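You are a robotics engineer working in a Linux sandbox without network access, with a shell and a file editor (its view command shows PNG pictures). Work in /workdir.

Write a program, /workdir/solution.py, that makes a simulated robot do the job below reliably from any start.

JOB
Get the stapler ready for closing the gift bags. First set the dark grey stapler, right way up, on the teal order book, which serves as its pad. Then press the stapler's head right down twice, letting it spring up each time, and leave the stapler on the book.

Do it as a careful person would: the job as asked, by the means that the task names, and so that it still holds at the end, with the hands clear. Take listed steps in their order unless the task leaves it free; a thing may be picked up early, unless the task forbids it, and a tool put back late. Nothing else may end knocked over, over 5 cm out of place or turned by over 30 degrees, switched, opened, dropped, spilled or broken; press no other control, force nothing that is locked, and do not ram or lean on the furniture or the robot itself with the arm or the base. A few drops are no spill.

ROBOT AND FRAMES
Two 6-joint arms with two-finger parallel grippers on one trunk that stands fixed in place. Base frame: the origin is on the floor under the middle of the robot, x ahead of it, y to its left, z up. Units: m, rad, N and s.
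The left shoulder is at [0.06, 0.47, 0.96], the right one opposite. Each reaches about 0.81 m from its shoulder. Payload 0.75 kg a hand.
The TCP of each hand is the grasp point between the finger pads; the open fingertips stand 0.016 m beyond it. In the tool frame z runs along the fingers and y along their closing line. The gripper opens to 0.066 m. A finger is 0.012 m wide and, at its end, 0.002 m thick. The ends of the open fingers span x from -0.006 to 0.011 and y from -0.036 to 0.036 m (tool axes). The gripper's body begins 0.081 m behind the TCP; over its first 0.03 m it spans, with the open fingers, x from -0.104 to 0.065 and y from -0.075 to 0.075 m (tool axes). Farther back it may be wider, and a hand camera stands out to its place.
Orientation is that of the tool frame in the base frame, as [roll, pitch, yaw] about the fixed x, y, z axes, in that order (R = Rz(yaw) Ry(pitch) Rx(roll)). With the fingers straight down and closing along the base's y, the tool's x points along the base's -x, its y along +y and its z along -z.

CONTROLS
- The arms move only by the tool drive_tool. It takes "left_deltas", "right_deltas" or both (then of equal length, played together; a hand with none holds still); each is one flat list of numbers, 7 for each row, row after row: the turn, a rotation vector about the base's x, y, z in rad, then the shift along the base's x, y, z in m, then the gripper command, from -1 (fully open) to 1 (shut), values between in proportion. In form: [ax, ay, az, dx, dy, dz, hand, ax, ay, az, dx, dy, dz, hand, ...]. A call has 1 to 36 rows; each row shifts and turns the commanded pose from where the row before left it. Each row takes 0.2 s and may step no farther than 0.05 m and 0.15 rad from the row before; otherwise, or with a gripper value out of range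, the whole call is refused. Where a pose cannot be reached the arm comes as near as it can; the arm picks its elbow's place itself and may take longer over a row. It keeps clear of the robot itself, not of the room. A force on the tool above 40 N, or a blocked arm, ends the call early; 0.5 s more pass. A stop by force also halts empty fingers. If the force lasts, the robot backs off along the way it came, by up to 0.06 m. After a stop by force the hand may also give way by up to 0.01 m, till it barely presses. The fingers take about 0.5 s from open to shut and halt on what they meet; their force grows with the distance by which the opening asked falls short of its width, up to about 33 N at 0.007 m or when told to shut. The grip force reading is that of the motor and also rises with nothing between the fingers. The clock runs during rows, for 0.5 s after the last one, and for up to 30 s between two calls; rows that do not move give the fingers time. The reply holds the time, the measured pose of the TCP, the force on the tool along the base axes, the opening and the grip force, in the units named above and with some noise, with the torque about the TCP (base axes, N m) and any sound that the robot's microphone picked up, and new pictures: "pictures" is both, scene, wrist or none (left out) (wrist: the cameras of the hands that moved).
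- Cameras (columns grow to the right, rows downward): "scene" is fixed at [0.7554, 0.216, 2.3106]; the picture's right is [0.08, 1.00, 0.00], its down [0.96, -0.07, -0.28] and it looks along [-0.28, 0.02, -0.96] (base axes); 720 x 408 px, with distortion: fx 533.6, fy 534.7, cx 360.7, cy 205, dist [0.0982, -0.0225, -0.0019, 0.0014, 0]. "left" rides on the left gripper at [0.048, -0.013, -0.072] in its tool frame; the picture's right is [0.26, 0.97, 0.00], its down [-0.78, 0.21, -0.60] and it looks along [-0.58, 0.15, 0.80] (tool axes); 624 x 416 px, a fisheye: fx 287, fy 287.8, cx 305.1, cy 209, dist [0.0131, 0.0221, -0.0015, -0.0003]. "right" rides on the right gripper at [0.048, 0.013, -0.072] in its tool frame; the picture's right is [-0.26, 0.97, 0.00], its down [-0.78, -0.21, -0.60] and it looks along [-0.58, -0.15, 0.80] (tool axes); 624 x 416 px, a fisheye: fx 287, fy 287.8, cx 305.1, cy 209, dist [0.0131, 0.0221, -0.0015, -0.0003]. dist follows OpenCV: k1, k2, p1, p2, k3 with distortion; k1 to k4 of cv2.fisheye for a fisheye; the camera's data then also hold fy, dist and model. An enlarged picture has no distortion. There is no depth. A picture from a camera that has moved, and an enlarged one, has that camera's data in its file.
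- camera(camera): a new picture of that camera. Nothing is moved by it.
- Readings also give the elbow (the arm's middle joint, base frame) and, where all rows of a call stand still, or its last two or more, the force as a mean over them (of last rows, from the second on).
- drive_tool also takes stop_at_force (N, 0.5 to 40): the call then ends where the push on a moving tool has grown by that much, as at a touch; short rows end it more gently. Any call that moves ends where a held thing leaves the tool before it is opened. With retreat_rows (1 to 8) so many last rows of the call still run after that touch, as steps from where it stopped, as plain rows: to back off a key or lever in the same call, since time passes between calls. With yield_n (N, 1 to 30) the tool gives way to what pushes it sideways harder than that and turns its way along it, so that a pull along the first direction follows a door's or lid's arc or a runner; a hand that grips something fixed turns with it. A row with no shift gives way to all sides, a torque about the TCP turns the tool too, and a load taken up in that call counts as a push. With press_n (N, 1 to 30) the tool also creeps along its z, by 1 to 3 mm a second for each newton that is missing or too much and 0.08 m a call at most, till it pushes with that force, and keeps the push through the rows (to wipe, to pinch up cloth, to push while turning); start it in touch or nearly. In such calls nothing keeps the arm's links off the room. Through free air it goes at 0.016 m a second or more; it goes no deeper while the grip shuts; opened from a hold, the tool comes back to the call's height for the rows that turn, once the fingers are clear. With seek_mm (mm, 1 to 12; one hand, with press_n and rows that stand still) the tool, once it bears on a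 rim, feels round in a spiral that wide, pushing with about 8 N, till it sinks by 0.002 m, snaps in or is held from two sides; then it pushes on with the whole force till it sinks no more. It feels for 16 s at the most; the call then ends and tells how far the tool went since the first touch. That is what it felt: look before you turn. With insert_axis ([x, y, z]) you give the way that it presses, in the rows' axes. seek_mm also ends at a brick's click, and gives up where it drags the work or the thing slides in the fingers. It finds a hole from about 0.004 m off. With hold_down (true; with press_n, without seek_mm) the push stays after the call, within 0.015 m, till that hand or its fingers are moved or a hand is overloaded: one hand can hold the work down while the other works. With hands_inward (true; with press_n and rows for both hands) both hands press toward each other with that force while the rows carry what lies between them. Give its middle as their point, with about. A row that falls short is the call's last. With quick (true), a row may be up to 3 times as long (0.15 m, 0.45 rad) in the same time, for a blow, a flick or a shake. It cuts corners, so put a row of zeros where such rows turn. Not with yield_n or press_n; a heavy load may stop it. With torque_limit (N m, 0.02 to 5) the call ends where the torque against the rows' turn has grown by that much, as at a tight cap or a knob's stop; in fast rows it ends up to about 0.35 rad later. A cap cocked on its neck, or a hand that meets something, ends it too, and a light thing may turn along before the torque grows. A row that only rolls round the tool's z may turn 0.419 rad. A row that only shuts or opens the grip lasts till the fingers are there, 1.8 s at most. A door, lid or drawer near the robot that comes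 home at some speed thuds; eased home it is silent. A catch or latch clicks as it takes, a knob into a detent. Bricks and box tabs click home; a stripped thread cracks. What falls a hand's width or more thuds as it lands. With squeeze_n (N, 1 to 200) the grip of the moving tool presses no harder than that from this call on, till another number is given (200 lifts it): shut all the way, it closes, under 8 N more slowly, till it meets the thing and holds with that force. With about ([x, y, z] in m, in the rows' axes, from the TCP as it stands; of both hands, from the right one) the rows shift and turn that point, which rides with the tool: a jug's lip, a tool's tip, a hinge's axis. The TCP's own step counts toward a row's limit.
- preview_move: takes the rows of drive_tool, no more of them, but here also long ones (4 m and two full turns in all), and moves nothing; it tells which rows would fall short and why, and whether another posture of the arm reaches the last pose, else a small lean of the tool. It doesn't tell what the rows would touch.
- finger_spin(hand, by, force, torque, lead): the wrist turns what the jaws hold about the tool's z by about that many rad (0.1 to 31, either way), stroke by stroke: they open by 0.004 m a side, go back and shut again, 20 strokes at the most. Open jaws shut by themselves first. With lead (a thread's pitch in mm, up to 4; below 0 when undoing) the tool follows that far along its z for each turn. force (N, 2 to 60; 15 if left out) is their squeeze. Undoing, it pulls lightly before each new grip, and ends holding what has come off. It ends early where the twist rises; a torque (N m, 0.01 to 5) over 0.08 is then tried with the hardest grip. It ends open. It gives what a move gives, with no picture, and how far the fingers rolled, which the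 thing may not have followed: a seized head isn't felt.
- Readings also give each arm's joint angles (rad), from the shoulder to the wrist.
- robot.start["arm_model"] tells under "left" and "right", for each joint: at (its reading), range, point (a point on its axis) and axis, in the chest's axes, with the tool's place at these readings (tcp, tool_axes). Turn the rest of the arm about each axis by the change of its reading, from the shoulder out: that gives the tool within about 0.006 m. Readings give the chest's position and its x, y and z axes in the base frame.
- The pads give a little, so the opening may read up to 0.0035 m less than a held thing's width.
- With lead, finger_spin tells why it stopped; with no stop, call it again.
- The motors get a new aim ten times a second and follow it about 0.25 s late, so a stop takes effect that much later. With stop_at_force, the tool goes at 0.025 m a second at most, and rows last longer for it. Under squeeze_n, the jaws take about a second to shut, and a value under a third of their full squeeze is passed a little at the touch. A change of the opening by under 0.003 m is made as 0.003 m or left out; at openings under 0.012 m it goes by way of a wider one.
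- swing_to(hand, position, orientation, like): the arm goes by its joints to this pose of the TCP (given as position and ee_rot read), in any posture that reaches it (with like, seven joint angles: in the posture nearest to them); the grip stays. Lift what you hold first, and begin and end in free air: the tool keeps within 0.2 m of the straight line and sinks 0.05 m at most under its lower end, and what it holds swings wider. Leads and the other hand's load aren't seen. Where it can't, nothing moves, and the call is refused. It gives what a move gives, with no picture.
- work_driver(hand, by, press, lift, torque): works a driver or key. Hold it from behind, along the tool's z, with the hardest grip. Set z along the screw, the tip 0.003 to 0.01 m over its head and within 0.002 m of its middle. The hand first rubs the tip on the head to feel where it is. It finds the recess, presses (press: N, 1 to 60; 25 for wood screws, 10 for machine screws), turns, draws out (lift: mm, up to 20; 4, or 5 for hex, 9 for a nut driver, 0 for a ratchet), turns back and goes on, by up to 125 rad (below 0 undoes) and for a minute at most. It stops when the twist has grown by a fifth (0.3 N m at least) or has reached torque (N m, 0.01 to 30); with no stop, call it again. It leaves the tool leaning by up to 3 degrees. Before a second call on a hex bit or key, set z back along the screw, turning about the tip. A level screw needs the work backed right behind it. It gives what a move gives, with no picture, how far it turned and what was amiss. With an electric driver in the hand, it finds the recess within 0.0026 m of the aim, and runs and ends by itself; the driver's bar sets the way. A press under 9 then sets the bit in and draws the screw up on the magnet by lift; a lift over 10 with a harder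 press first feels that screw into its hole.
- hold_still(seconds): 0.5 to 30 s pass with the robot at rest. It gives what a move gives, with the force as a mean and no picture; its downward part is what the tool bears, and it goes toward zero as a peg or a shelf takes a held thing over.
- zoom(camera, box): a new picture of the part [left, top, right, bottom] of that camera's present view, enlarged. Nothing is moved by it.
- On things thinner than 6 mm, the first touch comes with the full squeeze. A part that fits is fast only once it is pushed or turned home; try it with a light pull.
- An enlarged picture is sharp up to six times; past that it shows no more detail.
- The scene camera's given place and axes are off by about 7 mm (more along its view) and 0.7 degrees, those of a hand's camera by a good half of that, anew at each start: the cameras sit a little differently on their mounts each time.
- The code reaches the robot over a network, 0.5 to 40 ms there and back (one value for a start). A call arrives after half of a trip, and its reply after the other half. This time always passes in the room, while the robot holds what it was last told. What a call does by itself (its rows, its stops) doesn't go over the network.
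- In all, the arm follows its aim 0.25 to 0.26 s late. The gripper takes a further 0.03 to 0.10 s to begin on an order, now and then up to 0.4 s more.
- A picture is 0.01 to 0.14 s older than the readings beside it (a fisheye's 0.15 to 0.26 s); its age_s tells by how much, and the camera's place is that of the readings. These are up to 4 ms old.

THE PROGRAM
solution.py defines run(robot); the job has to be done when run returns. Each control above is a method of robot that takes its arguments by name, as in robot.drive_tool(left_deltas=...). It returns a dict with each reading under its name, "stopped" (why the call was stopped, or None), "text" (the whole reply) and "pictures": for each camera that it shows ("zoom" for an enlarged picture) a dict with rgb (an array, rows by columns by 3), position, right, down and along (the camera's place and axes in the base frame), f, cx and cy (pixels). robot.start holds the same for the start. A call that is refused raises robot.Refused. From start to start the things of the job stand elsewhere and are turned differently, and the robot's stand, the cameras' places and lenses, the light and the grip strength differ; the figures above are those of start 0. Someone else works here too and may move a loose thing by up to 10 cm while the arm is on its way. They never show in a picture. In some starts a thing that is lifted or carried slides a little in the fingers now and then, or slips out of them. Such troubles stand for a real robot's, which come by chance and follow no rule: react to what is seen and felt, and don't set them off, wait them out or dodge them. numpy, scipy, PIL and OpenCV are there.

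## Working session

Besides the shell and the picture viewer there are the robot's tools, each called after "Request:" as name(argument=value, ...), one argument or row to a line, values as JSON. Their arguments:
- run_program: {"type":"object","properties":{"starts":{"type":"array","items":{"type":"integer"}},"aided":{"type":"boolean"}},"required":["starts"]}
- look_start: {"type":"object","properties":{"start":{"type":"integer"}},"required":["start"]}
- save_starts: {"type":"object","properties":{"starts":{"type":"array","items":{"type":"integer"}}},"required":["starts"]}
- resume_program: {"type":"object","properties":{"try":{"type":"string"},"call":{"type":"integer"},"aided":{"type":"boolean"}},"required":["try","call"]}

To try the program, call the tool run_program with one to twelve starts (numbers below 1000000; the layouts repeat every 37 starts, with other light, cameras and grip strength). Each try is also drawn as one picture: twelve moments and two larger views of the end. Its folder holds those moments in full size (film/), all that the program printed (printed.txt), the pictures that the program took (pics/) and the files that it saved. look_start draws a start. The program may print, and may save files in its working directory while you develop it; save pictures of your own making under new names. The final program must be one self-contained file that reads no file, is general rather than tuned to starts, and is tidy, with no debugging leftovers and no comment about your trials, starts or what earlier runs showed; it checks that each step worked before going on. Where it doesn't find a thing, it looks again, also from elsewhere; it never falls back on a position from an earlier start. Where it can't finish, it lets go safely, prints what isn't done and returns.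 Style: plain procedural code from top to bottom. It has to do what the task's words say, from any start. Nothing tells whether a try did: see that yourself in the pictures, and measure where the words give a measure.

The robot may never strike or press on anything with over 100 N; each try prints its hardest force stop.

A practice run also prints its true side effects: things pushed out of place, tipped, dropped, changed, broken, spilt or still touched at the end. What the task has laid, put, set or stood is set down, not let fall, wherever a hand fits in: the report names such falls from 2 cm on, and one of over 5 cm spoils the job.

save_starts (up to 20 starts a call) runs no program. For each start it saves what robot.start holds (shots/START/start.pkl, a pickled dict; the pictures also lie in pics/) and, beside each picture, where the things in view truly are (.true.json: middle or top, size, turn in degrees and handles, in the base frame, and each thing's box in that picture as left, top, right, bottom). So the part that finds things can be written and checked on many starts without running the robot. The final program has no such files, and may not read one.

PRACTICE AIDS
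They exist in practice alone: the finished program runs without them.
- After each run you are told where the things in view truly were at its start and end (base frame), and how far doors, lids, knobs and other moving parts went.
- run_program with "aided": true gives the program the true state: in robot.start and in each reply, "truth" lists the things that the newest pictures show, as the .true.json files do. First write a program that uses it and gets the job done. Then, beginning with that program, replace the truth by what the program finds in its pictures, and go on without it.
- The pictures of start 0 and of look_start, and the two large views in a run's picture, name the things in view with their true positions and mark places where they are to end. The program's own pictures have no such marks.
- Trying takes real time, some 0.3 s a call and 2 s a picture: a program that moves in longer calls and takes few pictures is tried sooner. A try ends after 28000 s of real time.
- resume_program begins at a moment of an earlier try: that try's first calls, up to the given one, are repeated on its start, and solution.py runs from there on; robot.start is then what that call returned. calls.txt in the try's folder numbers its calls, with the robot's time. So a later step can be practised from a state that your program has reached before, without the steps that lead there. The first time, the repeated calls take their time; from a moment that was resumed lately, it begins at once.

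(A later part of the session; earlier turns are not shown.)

Request:
run_program(
  starts=[2000,2001,2002,2003,2004,2005,2006,2007,2008,2009,2010,2011],
  aided=false,
)

```text
start 2000: the program ran to its end; ended at 183 s after 174 calls; force stops 0; side effects: none; picture: runs/030_start2000/film.png
truly, at the start (base frame, m): dark grey stapler middle [0.477, 0.073, 0.937], turned -157.0 degrees; teal order book middle [0.441, -0.122, 0.924], turned -102.0 degrees; stapler head middle [0.475, 0.077, 0.952], turned to -0.0 degrees (shut 0.0, open 8.0); pack of cards middle [0.64, -0.1, 0.929], turned -98.0 degrees; toy car middle [0.63, -0.22, 0.951], turned -70.0 degrees
truly, at the end (base frame, m): dark grey stapler middle [0.44, -0.125, 0.946], turned 75.0 degrees; teal order book middle [0.441, -0.122, 0.924], turned -102.0 degrees; stapler head middle [0.444, -0.126, 0.961], turned to -0.0 degrees (shut 0.0, open 8.0); wrapping paper sheet middle [0.625, 0.512, 0.921], its own corners [[0.375, 0.814, 0.92], [0.396, 0.194, 0.92], [0.875, 0.21, 0.92], [0.855, 0.83, 0.921]], 100% lying open; wrapping paper sheet middle [0.635, 0.544, 0.921], its own corners [[0.383, 0.845, 0.92], [0.407, 0.226, 0.925], [0.886, 0.244, 0.92], [0.863, 0.863, 0.921]], 100% lying open
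truly, parts that move: stapler head turns from 0 (shut) to 8 (open) degrees: -0 at the start, -0 to 8 on the way, -0 at the end; top counter unit drawer slides from 0 (shut) to 455 (open) mm: 0 at the start, 0 to 0 on the way, 0 at the end
Done: the stapler stands on the book and its head was pressed twice.

start 2001: the program ran to its end; ended at 192 s after 179 calls; force stops 0; side effects: none; picture: runs/030_start2001/film.png
truly, at the start (base frame, m): dark grey stapler middle [0.377, 0.172, 0.937], turned 81.0 degrees; teal order book middle [0.373, -0.039, 0.924], turned 71.0 degrees; stapler head middle [0.381, 0.171, 0.952], turned to -0.0 degrees (shut 0.0, open 8.0); pack of cards middle [0.59, -0.05, 0.929], turned -98.0 degrees
truly, at the end (base frame, m): dark grey stapler middle [0.356, -0.036, 0.946], turned 68.0 degrees; teal order book middle [0.373, -0.039, 0.924], turned 71.0 degrees; stapler head middle [0.36, -0.038, 0.961], turned to -0.0 degrees (shut 0.0, open 8.0); wrapping paper sheet middle [0.575, 0.562, 0.921], its own corners [[0.325, 0.864, 0.92], [0.346, 0.244, 0.92], [0.825, 0.26, 0.92], [0.805, 0.88, 0.921]], 100% lying open; wrapping paper sheet middle [0.585, 0.594, 0.921], its own corners [[0.333, 0.895, 0.92], [0.357, 0.276, 0.925], [0.836, 0.294, 0.92], [0.813, 0.913, 0.921]], 100% lying open; wrapping paper sheet middle [0.556, 0.663, 0.92], its own corners [[0.354, 0.949, 0.92], [0.283, 0.444, 0.923], [0.758, 0.377, 0.92], [0.829, 0.882, 0.92]], 100% lying open; folded wrapping sheet middle [0.573, 0.71, 0.923], its own corners [[0.332, 0.738, 0.922], [0.33, 0.793, 0.921], [0.81, 0.807, 0.922], [0.812, 0.751, 0.922]], 47% lying open; wrapping paper sheet middle [0.609, 0.658, 0.92], its own corners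 [[0.422, 0.996, 0.923], [0.322, 0.399, 0.92], [0.796, 0.32, 0.92], [0.895, 0.917, 0.92]], 100% lying open
truly, parts that move: stapler head turns from 0 (shut) to 8 (open) degrees: -0 at the start, -0 to 8 on the way, -0 at the end; top counter unit drawer slides from 0 (shut) to 455 (open) mm: 0 at the start, 0 to 0 on the way, 0 at the end
The stapler slipped from the fingers; looking for it.
The stapler could not be taken where it had been seen; looking again.
Done: the stapler stands on the book and its head was pressed twice.

start 2002: the program ran to its end; ended at 134 s after 135 calls; force stops 0; side effects: none; picture: runs/030_start2002/film.png
truly, at the start (base frame, m): dark grey stapler middle [0.326, 0.177, 0.937], turned -180.0 degrees; teal order book middle [0.375, 0.005, 0.924], turned 90.0 degrees; stapler head middle [0.326, 0.181, 0.952], turned to -0.0 degrees (shut 0.0, open 8.0)
truly, at the end (base frame, m): dark grey stapler middle [0.387, 0.001, 0.946], turned -87.0 degrees; teal order book middle [0.375, 0.004, 0.924], turned 90.0 degrees; stapler head middle [0.383, 0.001, 0.961], turned to -0.0 degrees (shut 0.0, open 8.0); wrapping paper sheet middle [0.575, 0.612, 0.921], its own corners [[0.325, 0.914, 0.92], [0.346, 0.294, 0.92], [0.825, 0.31, 0.92], [0.805, 0.93, 0.921]], 100% lying open; wrapping paper sheet middle [0.585, 0.644, 0.921], its own corners [[0.333, 0.945, 0.92], [0.357, 0.326, 0.925], [0.836, 0.344, 0.92], [0.813, 0.963, 0.921]], 100% lying open; wrapping paper sheet middle [0.556, 0.713, 0.92], its own corners [[0.354, 0.999, 0.92], [0.283, 0.494, 0.923], [0.758, 0.427, 0.92], [0.829, 0.932, 0.92]], 100% lying open; folded wrapping sheet middle [0.573, 0.76, 0.923], its own corners [[0.332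, 0.788, 0.922], [0.33, 0.843, 0.921], [0.81, 0.857, 0.922], [0.812, 0.801, 0.922]], 47% lying open; wrapping paper sheet middle [0.609, 0.708, 0.92], its own corners [[0.422, 1.046, 0.923], [0.322, 0.449, 0.92], [0.796, 0.37, 0.92], [0.895, 0.967, 0.92]], 100% lying open
truly, parts that move: stapler head turns from 0 (shut) to 8 (open) degrees: -0 at the start, -0 to 8 on the way, -0 at the end; top counter unit drawer slides from 0 (shut) to 455 (open) mm: 0 at the start, 0 to 0 on the way, 0 at the end
Done: the stapler stands on the book and its head was pressed twice.

start 2003: the program ran to its end; ended at 210 s after 204 calls; force stops 1, the hardest at 40 N; side effects: none; picture: runs/030_start2003/film.png
truly, at the start (base frame, m): dark grey stapler middle [0.626, 0.231, 0.937], turned 94.0 degrees; teal order book middle [0.486, -0.057, 0.924], turned 164.0 degrees; stapler head middle [0.63, 0.231, 0.952], turned to -0.0 degrees (shut 0.0, open 8.0); toy car middle [0.63, -0.12, 0.951], turned -70.0 degrees; wrapping paper sheet middle [0.606, 0.713, 0.92], its own corners [[0.404, 0.999, 0.92], [0.333, 0.494, 0.923], [0.808, 0.427, 0.92], [0.879, 0.932, 0.92]], 100% lying open; pack of cards middle [0.64, 0.0, 0.929], turned -98.0 degrees; folded wrapping sheet middle [0.623, 0.76, 0.923], its own corners [[0.382, 0.788, 0.922], [0.38, 0.843, 0.921], [0.86, 0.857, 0.922], [0.862, 0.801, 0.922]], 47% lying open; wrapping paper sheet middle [0.635, 0.644, 0.921], its own corners [[0.383, 0.945, 0.92], [0.407, 0.326, 0.925], [0.886, 0.344, 0.92], [0.863, 0.963, 0.921]], 100% lying open; wrapping paper sheet middle [0.625, 0.612, 0.921], its own corners [[0.375, 0.914, 0.92], [0.396, 0.294, 0.92], [0.875, 0.31, 0.92], [0.855, 0.93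, 0.921]], 100% lying open; wrapping paper sheet middle [0.659, 0.708, 0.92], its own corners [[0.472, 1.046, 0.923], [0.372, 0.449, 0.92], [0.846, 0.37, 0.92], [0.945, 0.967, 0.92]], 100% lying open
truly, at the end (base frame, m): dark grey stapler middle [0.49, -0.052, 0.946], turned -18.0 degrees; teal order book middle [0.486, -0.057, 0.924], turned 164.0 degrees; stapler head middle [0.489, -0.055, 0.961], turned to -0.0 degrees (shut 0.0, open 8.0); wrapping paper sheet middle [0.625, 0.612, 0.921], its own corners [[0.375, 0.914, 0.92], [0.396, 0.294, 0.92], [0.875, 0.31, 0.92], [0.855, 0.93, 0.921]], 100% lying open; wrapping paper sheet middle [0.635, 0.644, 0.921], its own corners [[0.383, 0.945, 0.92], [0.407, 0.326, 0.925], [0.886, 0.344, 0.92], [0.863, 0.963, 0.921]], 100% lying open; wrapping paper sheet middle [0.606, 0.713, 0.92], its own corners [[0.404, 0.999, 0.92], [0.333, 0.494, 0.923], [0.808, 0.427, 0.92], [0.879, 0.932, 0.92]], 100% lying open
truly, parts that move: stapler head turns from 0 (shut) to 8 (open) degrees: -0 at the start, -0 to 8 on the way, -0 at the end; top counter unit drawer slides from 0 (shut) to 455 (open) mm: 0 at the start, 0 to 0 on the way, 0 at the end
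The stapler could not be taken where it had been seen; looking again.
Done: the stapler stands on the book and its head was pressed twice.

start 2004: the program ran to its end; ended at 213 s after 204 calls; force stops 0; side effects: none; picture: runs/030_start2004/film.png
truly, at the start (base frame, m): dark grey stapler middle [0.539, 0.069, 0.937], turned 141.0 degrees; teal order book middle [0.49, -0.135, 0.924], turned 3.0 degrees; stapler head middle [0.541, 0.072, 0.952], turned to -0.0 degrees (shut 0.0, open 8.0); folded wrapping sheet middle [0.623, 0.61, 0.923], its own corners [[0.382, 0.638, 0.922], [0.38, 0.693, 0.921], [0.86, 0.707, 0.922], [0.862, 0.651, 0.922]], 47% lying open; wrapping paper sheet middle [0.606, 0.563, 0.92], its own corners [[0.404, 0.849, 0.92], [0.333, 0.344, 0.923], [0.808, 0.277, 0.92], [0.879, 0.782, 0.92]], 100% lying open; wrapping paper sheet middle [0.659, 0.558, 0.92], its own corners [[0.472, 0.896, 0.923], [0.372, 0.299, 0.92], [0.846, 0.22, 0.92], [0.945, 0.817, 0.92]], 100% lying open; pack of cards middle [0.64, -0.15, 0.929], turned -98.0 degrees; toy car middle [0.63, -0.27, 0.951], turned -70.0 degrees; wrapping paper sheet middle [0.635, 0.494, 0.921], its own corners [[0.383, 0.795, 0.92], [0.407, 0.176, 0.925], [0.886, 0.194, 0.92], [0.863, 0.813, 0.921]], 100% lying open; wrapping paper sheet middle [0.625, 0.462, 0.921], its own corners [[0.375, 0.764, 0.92], [0.396, 0.144, 0.92], [0.875, 0.16, 0.92], [0.855, 0.78, 0.921]], 100% lying open
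truly, at the end (base frame, m): dark grey stapler middle [0.489, -0.121, 0.946], turned 1.0 degrees; teal order book middle [0.49, -0.135, 0.924], turned 3.0 degrees; stapler head middle [0.489, -0.125, 0.961], turned to -0.0 degrees (shut 0.0, open 8.0); wrapping paper sheet middle [0.606, 0.563, 0.92], its own corners [[0.404, 0.849, 0.92], [0.333, 0.344, 0.923], [0.808, 0.277, 0.92], [0.879, 0.782, 0.92]], 100% lying open; wrapping paper sheet middle [0.625, 0.462, 0.921], its own corners [[0.375, 0.764, 0.92], [0.396, 0.144, 0.92], [0.875, 0.16, 0.92], [0.855, 0.78, 0.921]], 100% lying open; wrapping paper sheet middle [0.635, 0.494, 0.921], its own corners [[0.383, 0.795, 0.92], [0.407, 0.176, 0.925], [0.886, 0.194, 0.92], [0.863, 0.813, 0.921]], 100% lying open; folded wrapping sheet middle [0.623, 0.61, 0.923], its own corners [[0.382, 0.638, 0.922], [0.38, 0.693, 0.921], [0.86, 0.707, 0.922], [0.862, 0.651, 0.922]], 47% lying open; wrapping paper sheet middle [0.659, 0.558, 0.92], its own corners [[0.472, 0.896, 0.923], [0.372, 0.299, 0.92], [0.846, 0.22, 0.92], [0.945, 0.817, 0.92]], 100% lying open
truly, parts that move: stapler head turns from 0 (shut) to 8 (open) degrees: -0 at the start, -0 to 8 on the way, -0 at the end; top counter unit drawer slides from 0 (shut) to 455 (open) mm: 0 at the start, 0 to 0 on the way, 0 at the end
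The stapler could not be taken where it had been seen; looking again.
Done: the stapler stands on the book and its head was pressed twice.

start 2005: the program ran to its end; ended at 213 s after 215 calls; force stops 0; side effects: none; picture: runs/030_start2005/film.png
truly, at the start (base frame, m): dark grey stapler middle [0.405, 0.029, 0.937], turned 48.0 degrees; teal order book middle [0.479, -0.156, 0.924], turned -9.0 degrees; stapler head middle [0.408, 0.026, 0.952], turned to -0.0 degrees (shut 0.0, open 8.0); toy car middle [0.63, -0.22, 0.951], turned -70.0 degrees; pack of cards middle [0.64, -0.1, 0.929], turned -98.0 degrees
truly, at the end (base frame, m): dark grey stapler middle [0.48, -0.152, 0.946], turned -9.0 degrees; teal order book middle [0.479, -0.156, 0.924], turned -9.0 degrees; stapler head middle [0.479, -0.156, 0.961], turned to -0.0 degrees (shut 0.0, open 8.0); wrapping paper sheet middle [0.606, 0.613, 0.92], its own corners [[0.404, 0.899, 0.92], [0.333, 0.394, 0.923], [0.808, 0.327, 0.92], [0.879, 0.832, 0.92]], 100% lying open; wrapping paper sheet middle [0.625, 0.512, 0.921], its own corners [[0.375, 0.814, 0.92], [0.396, 0.194, 0.92], [0.875, 0.21, 0.92], [0.855, 0.83, 0.921]], 100% lying open; wrapping paper sheet middle [0.635, 0.544, 0.921], its own corners [[0.383, 0.845, 0.92], [0.407, 0.226, 0.925], [0.886, 0.244, 0.92], [0.863, 0.863, 0.921]], 100% lying open; folded wrapping sheet middle [0.623, 0.66, 0.923], its own corners [[0.382, 0.688, 0.922], [0.38, 0.743, 0.921], [0.86, 0.757, 0.922], [0.862, 0.701, 0.922]], 47% lying open
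truly, parts that move: stapler head turns from 0 (shut) to 8 (open) degrees: -0 at the start, -0 to 8 on the way, -0 at the end
The stapler slipped from the fingers; looking for it.
Done: the stapler stands on the book and its head was pressed twice.

start 2006: the program ran to its end; ended at 122 s after 120 calls; force stops 0; side effects: none; picture: runs/030_start2006/film.png
truly, at the start (base frame, m): dark grey stapler middle [0.438, 0.215, 0.937], turned -171.0 degrees; teal order book middle [0.458, 0.043, 0.924], turned 85.0 degrees; stapler head middle [0.437, 0.219, 0.952], turned to -0.0 degrees (shut 0.0, open 8.0); wrapping paper sheet middle [0.625, 0.612, 0.921], its own corners [[0.375, 0.914, 0.92], [0.396, 0.294, 0.92], [0.875, 0.31, 0.92], [0.855, 0.93, 0.921]], 100% lying open; wrapping paper sheet middle [0.635, 0.644, 0.921], its own corners [[0.383, 0.945, 0.92], [0.407, 0.326, 0.925], [0.886, 0.344, 0.92], [0.863, 0.963, 0.921]], 100% lying open
truly, at the end (base frame, m): dark grey stapler middle [0.461, 0.054, 0.946], turned -95.0 degrees; teal order book middle [0.458, 0.042, 0.924], turned 85.0 degrees; stapler head middle [0.457, 0.054, 0.961], turned to -0.0 degrees (shut 0.0, open 8.0); wrapping paper sheet middle [0.625, 0.612, 0.921], its own corners [[0.375, 0.914, 0.92], [0.396, 0.294, 0.92], [0.875, 0.31, 0.92], [0.855, 0.93, 0.921]], 100% lying open; wrapping paper sheet middle [0.635, 0.644, 0.921], its own corners [[0.383, 0.945, 0.92], [0.407, 0.326, 0.925], [0.886, 0.344, 0.92], [0.863, 0.963, 0.921]], 100% lying open; wrapping paper sheet middle [0.606, 0.713, 0.92], its own corners [[0.404, 0.999, 0.92], [0.333, 0.494, 0.923], [0.808, 0.427, 0.92], [0.879, 0.932, 0.92]], 100% lying open
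truly, parts that move: stapler head turns from 0 (shut) to 8 (open) degrees: -0 at the start, -0 to 8 on the way, -0 at the end
Done: the stapler stands on the book and its head was pressed twice.

start 2007: the program ran to its end; ended at 190 s after 193 calls; force stops 1, the hardest at 40 N; side effects: none; picture: runs/030_start2007/film.png
truly, at the start (base frame, m): dark grey stapler middle [0.483, 0.162, 0.937], turned 61.0 degrees; teal order book middle [0.513, -0.061, 0.924], turned -80.0 degrees; stapler head middle [0.486, 0.16, 0.952], turned to -0.0 degrees (shut 0.0, open 8.0); toy car middle [0.68, -0.17, 0.951], turned -70.0 degrees; pack of cards middle [0.69, -0.05, 0.929], turned -98.0 degrees
truly, at the end (base frame, m): dark grey stapler middle [0.525, -0.064, 0.946], turned -79.0 degrees; teal order book middle [0.513, -0.061, 0.924], turned -80.0 degrees; stapler head middle [0.521, -0.065, 0.961], turned to -0.0 degrees (shut 0.0, open 8.0)
truly, parts that move: stapler head turns from 0 (shut) to 8 (open) degrees: -0 at the start, -0 to 8 on the way, -0 at the end; top counter unit drawer slides from 0 (shut) to 455 (open) mm: 0 at the start, 0 to 0 on the way, 0 at the end
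Done: the stapler stands on the book and its head was pressed twice.

start 2008: the program ran to its end; ended at 187 s after 187 calls; force stops 0; side effects: none; picture: runs/030_start2008/film.png
truly, at the start (base frame, m): dark grey stapler middle [0.513, 0.186, 0.937], turned 70.0 degrees; teal order book middle [0.478, -0.061, 0.924], turned -26.0 degrees; stapler head middle [0.517, 0.185, 0.952], turned to -0.0 degrees (shut 0.0, open 8.0); wrapping paper sheet middle [0.606, 0.713, 0.92], its own corners [[0.404, 0.999, 0.92], [0.333, 0.494, 0.923], [0.808, 0.427, 0.92], [0.879, 0.932, 0.92]], 100% lying open; toy car middle [0.63, -0.12, 0.951], turned -70.0 degrees; folded wrapping sheet middle [0.623, 0.76, 0.923], its own corners [[0.382, 0.788, 0.922], [0.38, 0.843, 0.921], [0.86, 0.857, 0.922], [0.862, 0.801, 0.922]], 47% lying open; pack of cards middle [0.64, 0.0, 0.929], turned -98.0 degrees; wrapping paper sheet middle [0.635, 0.644, 0.921], its own corners [[0.383, 0.945, 0.92], [0.407, 0.326, 0.925], [0.886, 0.344, 0.92], [0.863, 0.963, 0.921]], 100% lying open; wrapping paper sheet middle [0.625, 0.612, 0.921], its own corners [[0.375, 0.914, 0.92], [0.396, 0.294, 0.92], [0.875, 0.31, 0.92], [0.855, 0.93, 0.921]], 100% lying open; wrapping paper sheet middle [0.659, 0.708, 0.92], its own corners [[0.472, 1.046, 0.923], [0.372, 0.449, 0.92], [0.846, 0.37, 0.92], [0.945, 0.967, 0.92]], 100% lying open
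truly, at the end (base frame, m): dark grey stapler middle [0.475, -0.058, 0.946], turned -27.0 degrees; teal order book middle [0.478, -0.061, 0.924], turned -26.0 degrees; stapler head middle [0.473, -0.062, 0.961], turned to -0.0 degrees (shut 0.0, open 8.0); wrapping paper sheet middle [0.625, 0.612, 0.921], its own corners [[0.375, 0.914, 0.92], [0.396, 0.294, 0.92], [0.875, 0.31, 0.92], [0.855, 0.93, 0.921]], 100% lying open; wrapping paper sheet middle [0.635, 0.644, 0.921], its own corners [[0.383, 0.945, 0.92], [0.407, 0.326, 0.925], [0.886, 0.344, 0.92], [0.863, 0.963, 0.921]], 100% lying open; wrapping paper sheet middle [0.606, 0.713, 0.92], its own corners [[0.404, 0.999, 0.92], [0.333, 0.494, 0.923], [0.808, 0.427, 0.92], [0.879, 0.932, 0.92]], 100% lying open
truly, parts that move: stapler head turns from 0 (shut) to 8 (open) degrees: -0 at the start, -0 to 8 on the way, -0 at the end; top counter unit drawer slides from 0 (shut) to 455 (open) mm: 0 at the start, 0 to 0 on the way, 0 at the end
Done: the stapler stands on the book and its head was pressed twice.

start 2009: the program ran to its end; ended at 173 s after 178 calls; force stops 0; side effects: none; picture: runs/030_start2009/film.png
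truly, at the start (base frame, m): dark grey stapler middle [0.466, 0.151, 0.937], turned 28.0 degrees; teal order book middle [0.473, -0.044, 0.924], turned -24.0 degrees; stapler head middle [0.468, 0.147, 0.952], turned to -0.0 degrees (shut 0.0, open 8.0); toy car middle [0.63, -0.07, 0.951], turned -70.0 degrees; pack of cards middle [0.64, 0.05, 0.929], turned -98.0 degrees
truly, at the end (base frame, m): dark grey stapler middle [0.478, -0.042, 0.946], turned -23.0 degrees; teal order book middle [0.473, -0.044, 0.924], turned -24.0 degrees; stapler head middle [0.477, -0.046, 0.961], turned to -0.0 degrees (shut 0.0, open 8.0)
truly, parts that move: stapler head turns from 0 (shut) to 8 (open) degrees: -0 at the start, -0 to 8 on the way, -0 at the end; top counter unit drawer slides from 0 (shut) to 455 (open) mm: 0 at the start, 0 to 0 on the way, 0 at the end
Done: the stapler stands on the book and its head was pressed twice.

start 2010: the program ran to its end; ended at 133 s after 131 calls; force stops 0; side effects: none; picture: runs/030_start2010/film.png
truly, at the start (base frame, m): dark grey stapler middle [0.618, 0.209, 0.937], turned 94.0 degrees; teal order book middle [0.402, -0.029, 0.924], turned -16.0 degrees; stapler head middle [0.622, 0.209, 0.952], turned to -0.0 degrees (shut 0.0, open 8.0)
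truly, at the end (base frame, m): dark grey stapler middle [0.397, -0.023, 0.946], turned -16.0 degrees; teal order book middle [0.402, -0.029, 0.924], turned -16.0 degrees; stapler head middle [0.396, -0.027, 0.961], turned to -0.0 degrees (shut 0.0, open 8.0); wrapping paper sheet middle [0.625, 0.562, 0.921], its own corners [[0.375, 0.864, 0.92], [0.396, 0.244, 0.92], [0.875, 0.26, 0.92], [0.855, 0.88, 0.921]], 100% lying open; wrapping paper sheet middle [0.606, 0.663, 0.92], its own corners [[0.404, 0.949, 0.92], [0.333, 0.444, 0.923], [0.808, 0.377, 0.92], [0.879, 0.882, 0.92]], 100% lying open; wrapping paper sheet middle [0.635, 0.594, 0.921], its own corners [[0.383, 0.895, 0.92], [0.407, 0.276, 0.925], [0.886, 0.294, 0.92], [0.863, 0.913, 0.921]], 100% lying open
truly, parts that move: stapler head turns from 0 (shut) to 8 (open) degrees: -0 at the start, -0 to 8 on the way, -0 at the end
Done: the stapler stands on the book and its head was pressed twice.

start 2011: the program ran to its end; ended at 170 s after 165 calls; force stops 0; side effects: none; picture: runs/030_start2011/film.png
truly, at the start (base frame, m): dark grey stapler middle [0.417, 0.112, 0.937], turned -48.0 degrees; teal order book middle [0.396, -0.052, 0.924], turned 103.0 degrees; stapler head middle [0.414, 0.109, 0.952], turned to -0.0 degrees (shut 0.0, open 8.0); toy car middle [0.58, -0.12, 0.951], turned -70.0 degrees; pack of cards middle [0.59, 0.0, 0.929], turned -98.0 degrees
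truly, at the end (base frame, m): dark grey stapler middle [0.396, -0.05, 0.946], turned -77.0 degrees; teal order book middle [0.396, -0.052, 0.924], turned 103.0 degrees; stapler head middle [0.393, -0.051, 0.961], turned to -0.0 degrees (shut 0.0, open 8.0); wrapping paper sheet middle [0.575, 0.612, 0.921], its own corners [[0.325, 0.914, 0.92], [0.346, 0.294, 0.92], [0.825, 0.31, 0.92], [0.805, 0.93, 0.921]], 100% lying open; wrapping paper sheet middle [0.585, 0.644, 0.921], its own corners [[0.333, 0.945, 0.92], [0.357, 0.326, 0.925], [0.836, 0.344, 0.92], [0.813, 0.963, 0.921]], 100% lying open; wrapping paper sheet middle [0.556, 0.713, 0.92], its own corners [[0.354, 0.999, 0.92], [0.283, 0.494, 0.923], [0.758, 0.427, 0.92], [0.829, 0.932, 0.92]], 100% lying open; folded wrapping sheet middle [0.573, 0.76, 0.923], its own corners [[0.332, 0.788, 0.922], [0.33, 0.843, 0.921], [0.81, 0.857, 0.922], [0.812, 0.801, 0.922]], 47% lying open; wrapping paper sheet middle [0.609, 0.708, 0.92], its own corners [[0.422, 1.046, 0.923], [0.322, 0.449, 0.92], [0.796, 0.37, 0.92], [0.895, 0.967, 0.92]], 100% lying open
truly, parts that move: stapler head turns from 0 (shut) to 8 (open) degrees: -0 at the start, -0 to 8 on the way, -0 at the end
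Done: the stapler stands on the book and its head was pressed twice.
```

View /workdir/runs/030_start2001/film.png

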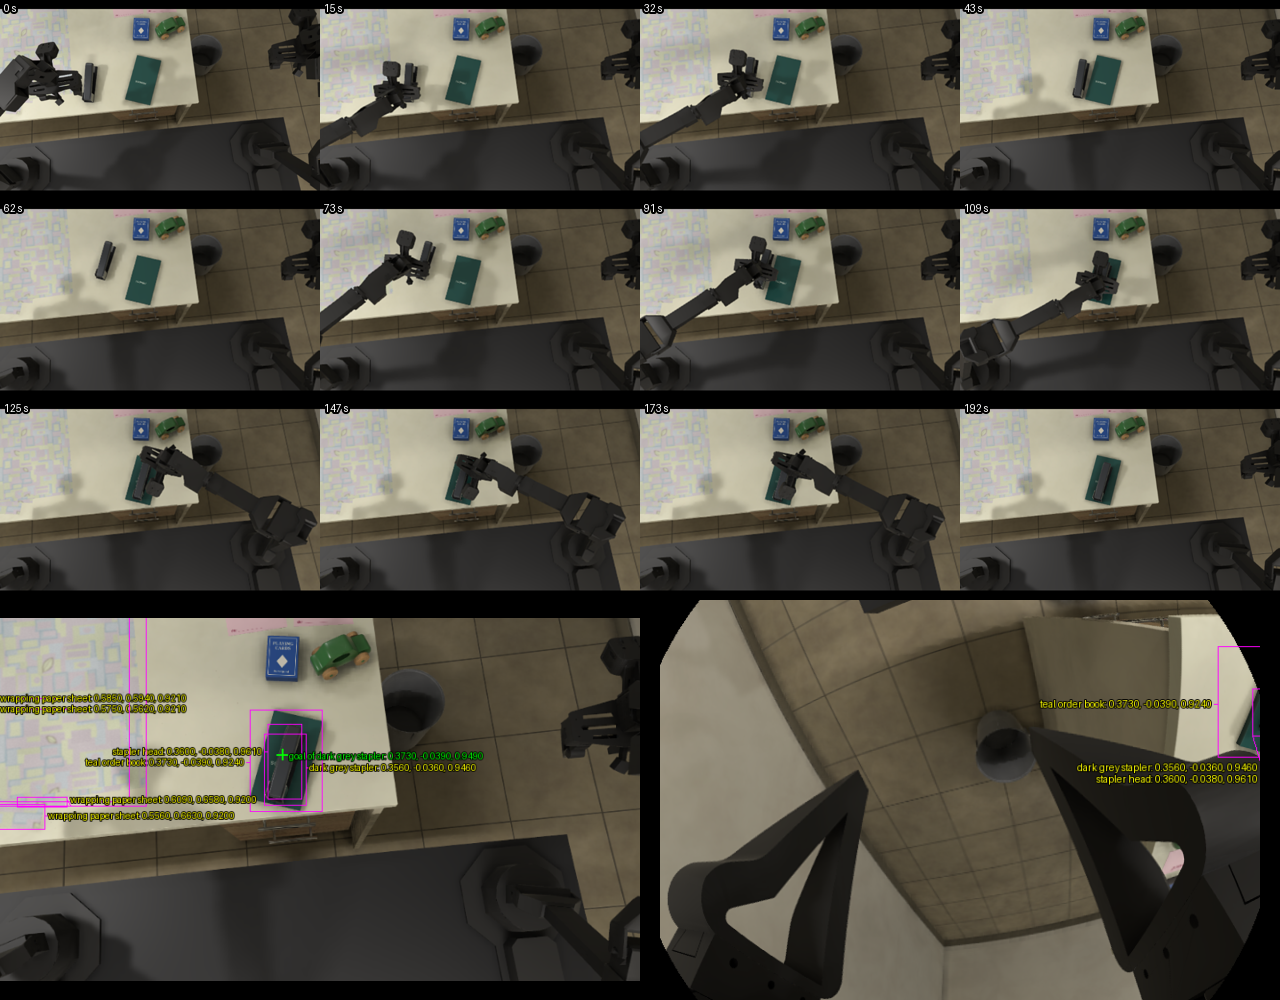

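Request:
run_program(
  starts=[2012,2013,2014,2015,2016,2017,2018,2019,2020,2021,2022,2023],
  aided=false,
)

```text
start 2012: the program ran to its end; ended at 124 s after 120 calls; force stops 0; side effects: none; picture: runs/031_start2012/film.png
truly, at the start (base frame, m): dark grey stapler middle [0.477, 0.087, 0.937], turned 108.0 degrees; teal order book middle [0.412, -0.135, 0.924], turned -151.0 degrees; stapler head middle [0.481, 0.088, 0.952], turned to -0.0 degrees (shut 0.0, open 8.0); wrapping paper sheet middle [0.606, 0.663, 0.92], its own corners [[0.404, 0.949, 0.92], [0.333, 0.444, 0.923], [0.808, 0.377, 0.92], [0.88, 0.882, 0.92]], 100% lying open; folded wrapping sheet middle [0.623, 0.71, 0.923], its own corners [[0.382, 0.738, 0.922], [0.38, 0.793, 0.921], [0.86, 0.807, 0.922], [0.862, 0.751, 0.922]], 47% lying open; wrapping paper sheet middle [0.635, 0.594, 0.921], its own corners [[0.383, 0.895, 0.92], [0.407, 0.276, 0.925], [0.887, 0.294, 0.92], [0.863, 0.913, 0.921]], 100% lying open; wrapping paper sheet middle [0.625, 0.562, 0.921], its own corners [[0.375, 0.864, 0.92], [0.396, 0.244, 0.92], [0.875, 0.26, 0.92], [0.855, 0.88, 0.921]], 100% lying open; wrapping paper sheet middle [0.659, 0.658, 0.92], its own corners [[0.472, 0.996, 0.923], [0.372, 0.399, 0.92], [0.846, 0.32, 0.92], [0.946, 0.917, 0.92]], 100% lying open; toy car middle [0.63, -0.17, 0.951], turned -70.0 degrees; pack of cards middle [0.64, -0.05, 0.929], turned -98.0 degrees
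truly, at the end (base frame, m): dark grey stapler middle [0.406, -0.128, 0.946], turned 25.0 degrees; teal order book middle [0.412, -0.135, 0.924], turned -151.0 degrees; stapler head middle [0.408, -0.132, 0.961], turned to -0.0 degrees (shut 0.0, open 8.0); wrapping paper sheet middle [0.625, 0.562, 0.921], its own corners [[0.375, 0.864, 0.92], [0.396, 0.244, 0.92], [0.875, 0.26, 0.92], [0.855, 0.88, 0.921]], 100% lying open; wrapping paper sheet middle [0.635, 0.594, 0.921], its own corners [[0.383, 0.895, 0.92], [0.407, 0.276, 0.925], [0.887, 0.294, 0.92], [0.863, 0.913, 0.921]], 100% lying open
truly, parts that move: stapler head turns from 0 (shut) to 8 (open) degrees: -0 at the start, -0 to 8 on the way, -0 at the end; top counter unit drawer slides from 0 (shut) to 455 (open) mm: 0 at the start, 0 to 0 on the way, 0 at the end
Done: the stapler stands on the book and its head was pressed twice.

start 2013: the program ran to its end; ended at 192 s after 190 calls; force stops 0; side effects: none; picture: runs/031_start2013/film.png
truly, at the start (base frame, m): dark grey stapler middle [0.53, 0.104, 0.937], turned 144.0 degrees; teal order book middle [0.434, -0.086, 0.924], turned -68.0 degrees; stapler head middle [0.532, 0.107, 0.952], turned to -0.0 degrees (shut 0.0, open 8.0); toy car middle [0.63, -0.17, 0.951], turned -70.0 degrees; pack of cards middle [0.64, -0.05, 0.929], turned -98.0 degrees
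truly, at the end (base frame, m): dark grey stapler middle [0.426, -0.092, 0.946], turned -69.0 degrees; teal order book middle [0.434, -0.086, 0.924], turned -68.0 degrees; stapler head middle [0.423, -0.094, 0.961], turned to -0.0 degrees (shut 0.0, open 8.0); wrapping paper sheet middle [0.625, 0.562, 0.921], its own corners [[0.375, 0.864, 0.92], [0.396, 0.244, 0.92], [0.875, 0.26, 0.92], [0.855, 0.88, 0.921]], 100% lying open; wrapping paper sheet middle [0.635, 0.594, 0.921], its own corners [[0.383, 0.895, 0.92], [0.407, 0.276, 0.925], [0.886, 0.294, 0.92], [0.863, 0.913, 0.921]], 100% lying open
truly, parts that move: stapler head turns from 0 (shut) to 8 (open) degrees: -0 at the start, -0 to 8 on the way, -0 at the end; top counter unit drawer slides from 0 (shut) to 455 (open) mm: 0 at the start, 0 to 0 on the way, 0 at the end
Done: the stapler stands on the book and its head was pressed twice.

start 2014: the program ran to its end; ended at 195 s after 201 calls; force stops 0; side effects: none; picture: runs/031_start2014/film.png
truly, at the start (base frame, m): dark grey stapler middle [0.481, 0.113, 0.937], turned -74.0 degrees; teal order book middle [0.413, -0.13, 0.924], turned 180.0 degrees; stapler head middle [0.477, 0.112, 0.952], turned to -0.0 degrees (shut 0.0, open 8.0); toy car middle [0.63, -0.17, 0.951], turned -70.0 degrees; wrapping paper sheet middle [0.606, 0.663, 0.92], its own corners [[0.404, 0.949, 0.92], [0.333, 0.444, 0.923], [0.808, 0.377, 0.92], [0.879, 0.882, 0.92]], 100% lying open; pack of cards middle [0.64, -0.05, 0.929], turned -98.0 degrees; folded wrapping sheet middle [0.623, 0.71, 0.923], its own corners [[0.382, 0.738, 0.922], [0.38, 0.793, 0.921], [0.86, 0.807, 0.922], [0.862, 0.751, 0.922]], 47% lying open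; wrapping paper sheet middle [0.625, 0.562, 0.921], its own corners [[0.375, 0.864, 0.92], [0.396, 0.244, 0.92], [0.875, 0.26, 0.92], [0.855, 0.88, 0.921]], 100% lying open; wrapping paper sheet middle [0.635, 0.594, 0.921], its own corners [[0.383, 0.895, 0.92], [0.407, 0.276, 0.925], [0.886, 0.294, 0.92], [0.863, 0.913, 0.921]], 100% lying open
truly, at the end (base frame, m): dark grey stapler middle [0.419, -0.13, 0.946], turned 179.0 degrees; teal order book middle [0.414, -0.13, 0.924], turned 180.0 degrees; stapler head middle [0.419, -0.126, 0.961], turned to -0.0 degrees (shut 0.0, open 8.0); wrapping paper sheet middle [0.625, 0.562, 0.921], its own corners [[0.375, 0.864, 0.92], [0.396, 0.244, 0.92], [0.875, 0.26, 0.92], [0.855, 0.88, 0.921]], 100% lying open; wrapping paper sheet middle [0.606, 0.663, 0.92], its own corners [[0.404, 0.949, 0.92], [0.333, 0.444, 0.923], [0.808, 0.377, 0.92], [0.879, 0.882, 0.92]], 100% lying open; wrapping paper sheet middle [0.635, 0.594, 0.921], its own corners [[0.383, 0.895, 0.92], [0.407, 0.276, 0.925], [0.886, 0.294, 0.92], [0.863, 0.913, 0.921]], 100% lying open
truly, parts that move: stapler head turns from 0 (shut) to 8 (open) degrees: -0 at the start, -0 to 8 on the way, -0 at the end; top counter unit drawer slides from 0 (shut) to 455 (open) mm: 0 at the start, 0 to 0 on the way, 0 at the end
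Done: the stapler stands on the book and its head was pressed twice.

start 2015: the program ran to its end; ended at 207 s after 193 calls; force stops 0; side effects: none; picture: runs/031_start2015/film.png
truly, at the start (base frame, m): dark grey stapler middle [0.581, 0.15, 0.937], turned -176.0 degrees; teal order book middle [0.441, -0.022, 0.924], turned -149.0 degrees; stapler head middle [0.581, 0.154, 0.952], turned to -0.0 degrees (shut 0.0, open 8.0); toy car middle [0.63, -0.12, 0.951], turned -70.0 degrees; pack of cards middle [0.64, 0.0, 0.929], turned -98.0 degrees
truly, at the end (base frame, m): dark grey stapler middle [0.434, -0.026, 0.946], turned -154.0 degrees; teal order book middle [0.441, -0.022, 0.924], turned -149.0 degrees; stapler head middle [0.433, -0.022, 0.961], turned to -0.0 degrees (shut 0.0, open 8.0); wrapping paper sheet middle [0.625, 0.612, 0.921], its own corners [[0.375, 0.914, 0.92], [0.396, 0.294, 0.92], [0.875, 0.31, 0.92], [0.855, 0.93, 0.921]], 100% lying open; wrapping paper sheet middle [0.635, 0.644, 0.921], its own corners [[0.383, 0.945, 0.92], [0.407, 0.326, 0.925], [0.886, 0.344, 0.92], [0.863, 0.963, 0.921]], 100% lying open
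truly, parts that move: stapler head turns from 0 (shut) to 8 (open) degrees: -0 at the start, -0 to 8 on the way, -0 at the end; top counter unit drawer slides from 0 (shut) to 455 (open) mm: 0 at the start, 0 to 0 on the way, 0 at the end
The stapler could not be taken where it had been seen; looking again.
The stapler could not be taken where it had been seen; looking again.
The stapler could not be taken where it had been seen; looking again.
Done: the stapler stands on the book and its head was pressed twice.

start 2016: the program ran to its end; ended at 141 s after 135 calls; force stops 0; side effects: none; picture: runs/031_start2016/film.png
truly, at the start (base frame, m): dark grey stapler middle [0.387, 0.164, 0.937], turned 148.0 degrees; teal order book middle [0.375, -0.121, 0.924], turned -178.0 degrees; stapler head middle [0.389, 0.167, 0.952], turned to -0.0 degrees (shut 0.0, open 8.0); toy car middle [0.58, -0.17, 0.951], turned -70.0 degrees; pack of cards middle [0.59, -0.05, 0.929], turned -98.0 degrees
truly, at the end (base frame, m): dark grey stapler middle [0.377, -0.12, 0.946], turned 3.0 degrees; teal order book middle [0.375, -0.121, 0.924], turned -178.0 degrees; stapler head middle [0.377, -0.124, 0.961], turned to -0.0 degrees (shut 0.0, open 8.0); wrapping paper sheet middle [0.575, 0.562, 0.921], its own corners [[0.325, 0.864, 0.92], [0.346, 0.244, 0.92], [0.825, 0.26, 0.92], [0.805, 0.88, 0.921]], 100% lying open; wrapping paper sheet middle [0.556, 0.663, 0.92], its own corners [[0.354, 0.949, 0.92], [0.283, 0.444, 0.923], [0.758, 0.377, 0.92], [0.83, 0.882, 0.92]], 100% lying open; wrapping paper sheet middle [0.585, 0.594, 0.921], its own corners [[0.333, 0.895, 0.92], [0.357, 0.276, 0.925], [0.837, 0.294, 0.92], [0.813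, 0.913, 0.921]], 100% lying open; folded wrapping sheet middle [0.573, 0.71, 0.923], its own corners [[0.332, 0.738, 0.922], [0.33, 0.793, 0.921], [0.81, 0.807, 0.922], [0.812, 0.751, 0.922]], 47% lying open; wrapping paper sheet middle [0.609, 0.658, 0.92], its own corners [[0.422, 0.996, 0.923], [0.322, 0.399, 0.92], [0.796, 0.32, 0.92], [0.896, 0.917, 0.92]], 100% lying open
truly, parts that move: stapler head turns from 0 (shut) to 8 (open) degrees: -0 at the start, -0 to 8 on the way, -0 at the end
Done: the stapler stands on the book and its head was pressed twice.

start 2017: the program ran to its end; ended at 226 s after 220 calls; force stops 0; side effects: none; picture: runs/031_start2017/film.png
truly, at the start (base frame, m): dark grey stapler middle [0.549, 0.134, 0.937], turned 168.0 degrees; teal order book middle [0.381, -0.01, 0.924], turned -52.0 degrees; stapler head middle [0.55, 0.138, 0.952], turned to -0.0 degrees (shut 0.0, open 8.0); toy car middle [0.58, -0.12, 0.951], turned -70.0 degrees; pack of cards middle [0.59, 0.0, 0.929], turned -98.0 degrees; coin middle [0.726, 0.17, 0.921], turned -10.0 degrees
truly, at the end (base frame, m): dark grey stapler middle [0.395, 0.002, 0.946], turned -49.0 degrees; teal order book middle [0.381, -0.01, 0.924], turned -52.0 degrees; stapler head middle [0.392, -0.001, 0.961], turned to -0.0 degrees (shut 0.0, open 8.0); wrapping paper sheet middle [0.575, 0.612, 0.921], its own corners [[0.325, 0.914, 0.92], [0.346, 0.294, 0.92], [0.825, 0.31, 0.92], [0.805, 0.93, 0.921]], 100% lying open; wrapping paper sheet middle [0.585, 0.644, 0.921], its own corners [[0.333, 0.945, 0.92], [0.357, 0.326, 0.925], [0.837, 0.344, 0.92], [0.813, 0.963, 0.921]], 100% lying open; wrapping paper sheet middle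 [0.556, 0.713, 0.92], its own corners [[0.354, 0.999, 0.92], [0.283, 0.494, 0.923], [0.758, 0.427, 0.92], [0.83, 0.932, 0.92]], 100% lying open
truly, parts that move: stapler head turns from 0 (shut) to 8 (open) degrees: -0 at the start, -0 to 8 on the way, -0 at the end
The stapler slipped from the fingers; looking for it.
Done: the stapler stands on the book and its head was pressed twice.

start 2018: the program ran to its end; ended at 178 s after 184 calls; force stops 1, the hardest at 40 N; side effects: none; picture: runs/031_start2018/film.png
truly, at the start (base frame, m): dark grey stapler middle [0.374, 0.203, 0.937], turned -145.0 degrees; teal order book middle [0.446, -0.034, 0.924], turned 109.0 degrees; stapler head middle [0.372, 0.206, 0.952], turned to -0.0 degrees (shut 0.0, open 8.0); toy car middle [0.63, -0.12, 0.951], turned -70.0 degrees; pack of cards middle [0.64, 0.0, 0.929], turned -98.0 degrees
truly, at the end (base frame, m): dark grey stapler middle [0.447, -0.034, 0.946], turned -71.0 degrees; teal order book middle [0.446, -0.034, 0.924], turned 109.0 degrees; stapler head middle [0.443, -0.035, 0.961], turned to -0.0 degrees (shut 0.0, open 8.0); wrapping paper sheet middle [0.625, 0.612, 0.921], its own corners [[0.375, 0.914, 0.92], [0.396, 0.294, 0.92], [0.875, 0.31, 0.92], [0.855, 0.93, 0.921]], 100% lying open; wrapping paper sheet middle [0.635, 0.644, 0.921], its own corners [[0.383, 0.945, 0.92], [0.407, 0.326, 0.925], [0.886, 0.344, 0.92], [0.863, 0.963, 0.921]], 100% lying open; wrapping paper sheet middle [0.606, 0.713, 0.92], its own corners [[0.404, 0.999, 0.92], [0.333, 0.494, 0.923], [0.808, 0.427, 0.92], [0.879, 0.932, 0.92]], 100% lying open
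truly, parts that move: stapler head turns from 0 (shut) to 8 (open) degrees: -0 at the start, -0 to 8 on the way, -0 at the end; top counter unit drawer slides from 0 (shut) to 455 (open) mm: 0 at the start, 0 to 0 on the way, 0 at the end
Done: the stapler stands on the book and its head was pressed twice.

start 2019: the program ran to its end; ended at 205 s after 199 calls; force stops 1, the hardest at 48 N; side effects: none; picture: runs/031_start2019/film.png
truly, at the start (base frame, m): dark grey stapler middle [0.566, 0.024, 0.937], turned -155.0 degrees; teal order book middle [0.419, -0.192, 0.924], turned -21.0 degrees; stapler head middle [0.564, 0.028, 0.952], turned to -0.0 degrees (shut 0.0, open 8.0); toy car middle [0.63, -0.27, 0.951], turned -70.0 degrees; pack of cards middle [0.64, -0.15, 0.929], turned -98.0 degrees
truly, at the end (base frame, m): dark grey stapler middle [0.424, -0.186, 0.946], turned 161.0 degrees; teal order book middle [0.419, -0.192, 0.924], turned -21.0 degrees; stapler head middle [0.425, -0.183, 0.961], turned to -0.0 degrees (shut 0.0, open 8.0); wrapping paper sheet middle [0.606, 0.563, 0.92], its own corners [[0.404, 0.849, 0.92], [0.333, 0.344, 0.923], [0.808, 0.277, 0.92], [0.879, 0.782, 0.92]], 100% lying open; wrapping paper sheet middle [0.625, 0.462, 0.921], its own corners [[0.375, 0.764, 0.92], [0.396, 0.144, 0.92], [0.875, 0.16, 0.92], [0.855, 0.78, 0.921]], 100% lying open; wrapping paper sheet middle [0.635, 0.494, 0.921], its own corners [[0.383, 0.795, 0.92], [0.407, 0.176, 0.925], [0.886, 0.194, 0.92], [0.863, 0.813, 0.921]], 100% lying open; wrapping paper sheet middle [0.659, 0.558, 0.92], its own corners [[0.472, 0.896, 0.923], [0.372, 0.299, 0.92], [0.846, 0.22, 0.92], [0.945, 0.817, 0.92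]], 100% lying open
truly, parts that move: stapler head turns from 0 (shut) to 8 (open) degrees: -0 at the start, -0 to 8 on the way, -0 at the end
The stapler could not be taken where it had been seen; looking again.
Done: the stapler stands on the book and its head was pressed twice.

start 2020: the program ran to its end; ended at 132 s after 129 calls; force stops 1, the hardest at 44 N; side effects: none; picture: runs/031_start2020/film.png
truly, at the start (base frame, m): dark grey stapler middle [0.566, 0.121, 0.937], turned -132.0 degrees; teal order book middle [0.415, -0.042, 0.924], turned 83.0 degrees; stapler head middle [0.563, 0.124, 0.952], turned to -0.0 degrees (shut 0.0, open 8.0); toy car middle [0.63, -0.17, 0.951], turned -70.0 degrees; pack of cards middle [0.64, -0.05, 0.929], turned -98.0 degrees
truly, at the end (base frame, m): dark grey stapler middle [0.413, -0.039, 0.946], turned -104.0 degrees; teal order book middle [0.415, -0.042, 0.924], turned 83.0 degrees; stapler head middle [0.409, -0.038, 0.961], turned to -0.0 degrees (shut 0.0, open 8.0); wrapping paper sheet middle [0.625, 0.562, 0.921], its own corners [[0.375, 0.864, 0.92], [0.396, 0.244, 0.92], [0.875, 0.26, 0.92], [0.855, 0.88, 0.921]], 100% lying open; wrapping paper sheet middle [0.606, 0.663, 0.92], its own corners [[0.404, 0.949, 0.92], [0.333, 0.444, 0.923], [0.808, 0.377, 0.92], [0.879, 0.882, 0.92]], 100% lying open; wrapping paper sheet middle [0.635, 0.594, 0.921], its own corners [[0.383, 0.895, 0.92], [0.407, 0.276, 0.925], [0.886, 0.294, 0.92], [0.863, 0.913, 0.921]], 100% lying open
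truly, parts that move: stapler head turns from 0 (shut) to 8 (open) degrees: -0 at the start, -0 to 8 on the way, -0 at the end; top counter unit drawer slides from 0 (shut) to 455 (open) mm: 0 at the start, 0 to 0 on the way, 0 at the end
Done: the stapler stands on the book and its head was pressed twice.

start 2021: the program ran to its end; ended at 196 s after 192 calls; force stops 0; side effects: none; picture: runs/031_start2021/film.png
truly, at the start (base frame, m): dark grey stapler middle [0.449, -0.008, 0.937], turned 85.0 degrees; teal order book middle [0.352, -0.133, 0.924], turned -67.0 degrees; stapler head middle [0.453, -0.008, 0.952], turned to -0.0 degrees (shut 0.0, open 8.0); toy car middle [0.58, -0.17, 0.951], turned -70.0 degrees; pack of cards middle [0.59, -0.05, 0.929], turned -98.0 degrees; gift card middle [0.7, -0.145, 0.92], turned -93.0 degrees
truly, at the end (base frame, m): dark grey stapler middle [0.348, -0.15, 0.946], turned 109.0 degrees; teal order book middle [0.353, -0.149, 0.924], turned -69.0 degrees; stapler head middle [0.352, -0.149, 0.961], turned to -0.0 degrees (shut 0.0, open 8.0); wrapping paper sheet middle [0.575, 0.562, 0.921], its own corners [[0.325, 0.864, 0.92], [0.346, 0.244, 0.92], [0.825, 0.26, 0.92], [0.805, 0.88, 0.921]], 100% lying open; wrapping paper sheet middle [0.556, 0.663, 0.92], its own corners [[0.354, 0.949, 0.92], [0.283, 0.444, 0.923], [0.758, 0.377, 0.92], [0.83, 0.882, 0.92]], 100% lying open; wrapping paper sheet middle [0.585, 0.594, 0.921], its own corners [[0.333, 0.895, 0.92], [0.357, 0.276, 0.925], [0.837, 0.294, 0.92], [0.813, 0.913, 0.921]], 100% lying open; folded wrapping sheet middle [0.573, 0.71, 0.923], its own corners [[0.332, 0.738, 0.922], [0.33, 0.793, 0.921],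 [0.81, 0.807, 0.922], [0.812, 0.751, 0.922]], 47% lying open; wrapping paper sheet middle [0.609, 0.658, 0.92], its own corners [[0.422, 0.996, 0.923], [0.322, 0.399, 0.92], [0.796, 0.32, 0.92], [0.896, 0.917, 0.92]], 100% lying open
truly, parts that move: stapler head turns from 0 (shut) to 8 (open) degrees: -0 at the start, -0 to 8 on the way, -0 at the end
Done: the stapler stands on the book and its head was pressed twice.

start 2022: the program ran to its end; ended at 187 s after 187 calls; force stops 0; side effects: none; picture: runs/031_start2022/film.png
truly, at the start (base frame, m): dark grey stapler middle [0.485, 0.106, 0.937], turned 95.0 degrees; teal order book middle [0.447, -0.046, 0.924], turned 141.0 degrees; stapler head middle [0.489, 0.106, 0.952], turned to -0.0 degrees (shut 0.0, open 8.0); pack of cards middle [0.64, -0.15, 0.929], turned -98.0 degrees; toy car middle [0.63, -0.27, 0.951], turned -70.0 degrees
truly, at the end (base frame, m): dark grey stapler middle [0.453, -0.04, 0.946], turned -38.0 degrees; teal order book middle [0.447, -0.046, 0.924], turned 141.0 degrees; stapler head middle [0.45, -0.044, 0.961], turned to -0.0 degrees (shut 0.0, open 8.0); wrapping paper sheet middle [0.625, 0.462, 0.921], its own corners [[0.375, 0.764, 0.92], [0.396, 0.144, 0.92], [0.875, 0.16, 0.92], [0.855, 0.78, 0.921]], 100% lying open; wrapping paper sheet middle [0.635, 0.494, 0.921], its own corners [[0.383, 0.795, 0.92], [0.407, 0.176, 0.925], [0.887, 0.194, 0.92], [0.863, 0.813, 0.921]], 100% lying open
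truly, parts that move: stapler head turns from 0 (shut) to 8 (open) degrees: -0 at the start, -0 to 8 on the way, -0 at the end; top counter unit drawer slides from 0 (shut) to 455 (open) mm: 0 at the start, 0 to 0 on the way, 0 at the end
Done: the stapler stands on the book and its head was pressed twice.

start 2023: the program ran to its end; ended at 225 s after 220 calls; force stops 0; side effects: none; picture: runs/031_start2023/film.png
truly, at the start (base frame, m): dark grey stapler middle [0.454, 0.102, 0.937], turned -77.0 degrees; teal order book middle [0.458, -0.066, 0.924], turned -57.0 degrees; stapler head middle [0.45, 0.101, 0.952], turned to -0.0 degrees (shut 0.0, open 8.0); pack of cards middle [0.64, -0.15, 0.929], turned -98.0 degrees; toy car middle [0.63, -0.27, 0.951], turned -70.0 degrees
truly, at the end (base frame, m): dark grey stapler middle [0.465, -0.06, 0.946], turned -55.0 degrees; teal order book middle [0.458, -0.066, 0.924], turned -57.0 degrees; stapler head middle [0.462, -0.062, 0.961], turned to -0.0 degrees (shut 0.0, open 8.0); wrapping paper sheet middle [0.606, 0.563, 0.92], its own corners [[0.404, 0.849, 0.92], [0.333, 0.344, 0.923], [0.808, 0.277, 0.92], [0.879, 0.782, 0.92]], 100% lying open; wrapping paper sheet middle [0.625, 0.462, 0.921], its own corners [[0.375, 0.764, 0.92], [0.396, 0.144, 0.92], [0.875, 0.16, 0.92], [0.855, 0.78, 0.921]], 100% lying open; folded wrapping sheet middle [0.623, 0.61, 0.923], its own corners [[0.382, 0.638, 0.922], [0.38, 0.693, 0.921], [0.86, 0.707, 0.922], [0.862, 0.651, 0.922]], 47% lying open; wrapping paper sheet middle [0.635, 0.494, 0.921], its own corners [[0.383, 0.795, 0.92], [0.407, 0.176, 0.925], [0.886, 0.194, 0.92], [0.863, 0.813, 0.921]], 100% lying open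; wrapping paper sheet middle [0.659, 0.558, 0.92], its own corners [[0.472, 0.896, 0.923], [0.372, 0.299, 0.92], [0.846, 0.22, 0.92], [0.945, 0.817, 0.92]], 100% lying open
truly, parts that move: stapler head turns from 0 (shut) to 8 (open) degrees: -0 at the start, -0 to 8 on the way, -0 at the end; top counter unit drawer slides from 0 (shut) to 455 (open) mm: 0 at the start, 0 to 0 on the way, 0 at the end
The stapler slipped from the fingers; looking for it.
The stapler slipped from the fingers; looking for it.
Done: the stapler stands on the book and its head was pressed twice.
```

```bash
cd /workdir; md5sum solution.py runs/031_start2015/solution.py; grep -c DBG solution.py; ls runs/031_start2015/pics | grep png | head -40 | tr '\n' ' '
```

```text
9af8bfdd598066678235cbca151e7d44  solution.py
9af8bfdd598066678235cbca151e7d44  runs/031_start2015/solution.py
0
000_left.png 000_right.png 000_scene.png 004_scene.png 005_zoom.png 006_zoom.png 010_left.png 016_left.png 022_scene.png 023_zoom.png 024_zoom.png 028_left.png 031_left.png 036_left.png 039_left.png 046_scene.png 047_zoom.png 048_zoom.png 052_left.png 055_left.png 059_left.png 062_left.png 069_scene.png 070_zoom.png 071_zoom.png 075_left.png 078_left.png 084_left.png 087_left.png 091_left.png 097_left.png 100_left.png 103_left.png 107_left.png 110_left.png 114_left.png 117_left.png 120_left.png 124_left.png 127_left.png 
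```

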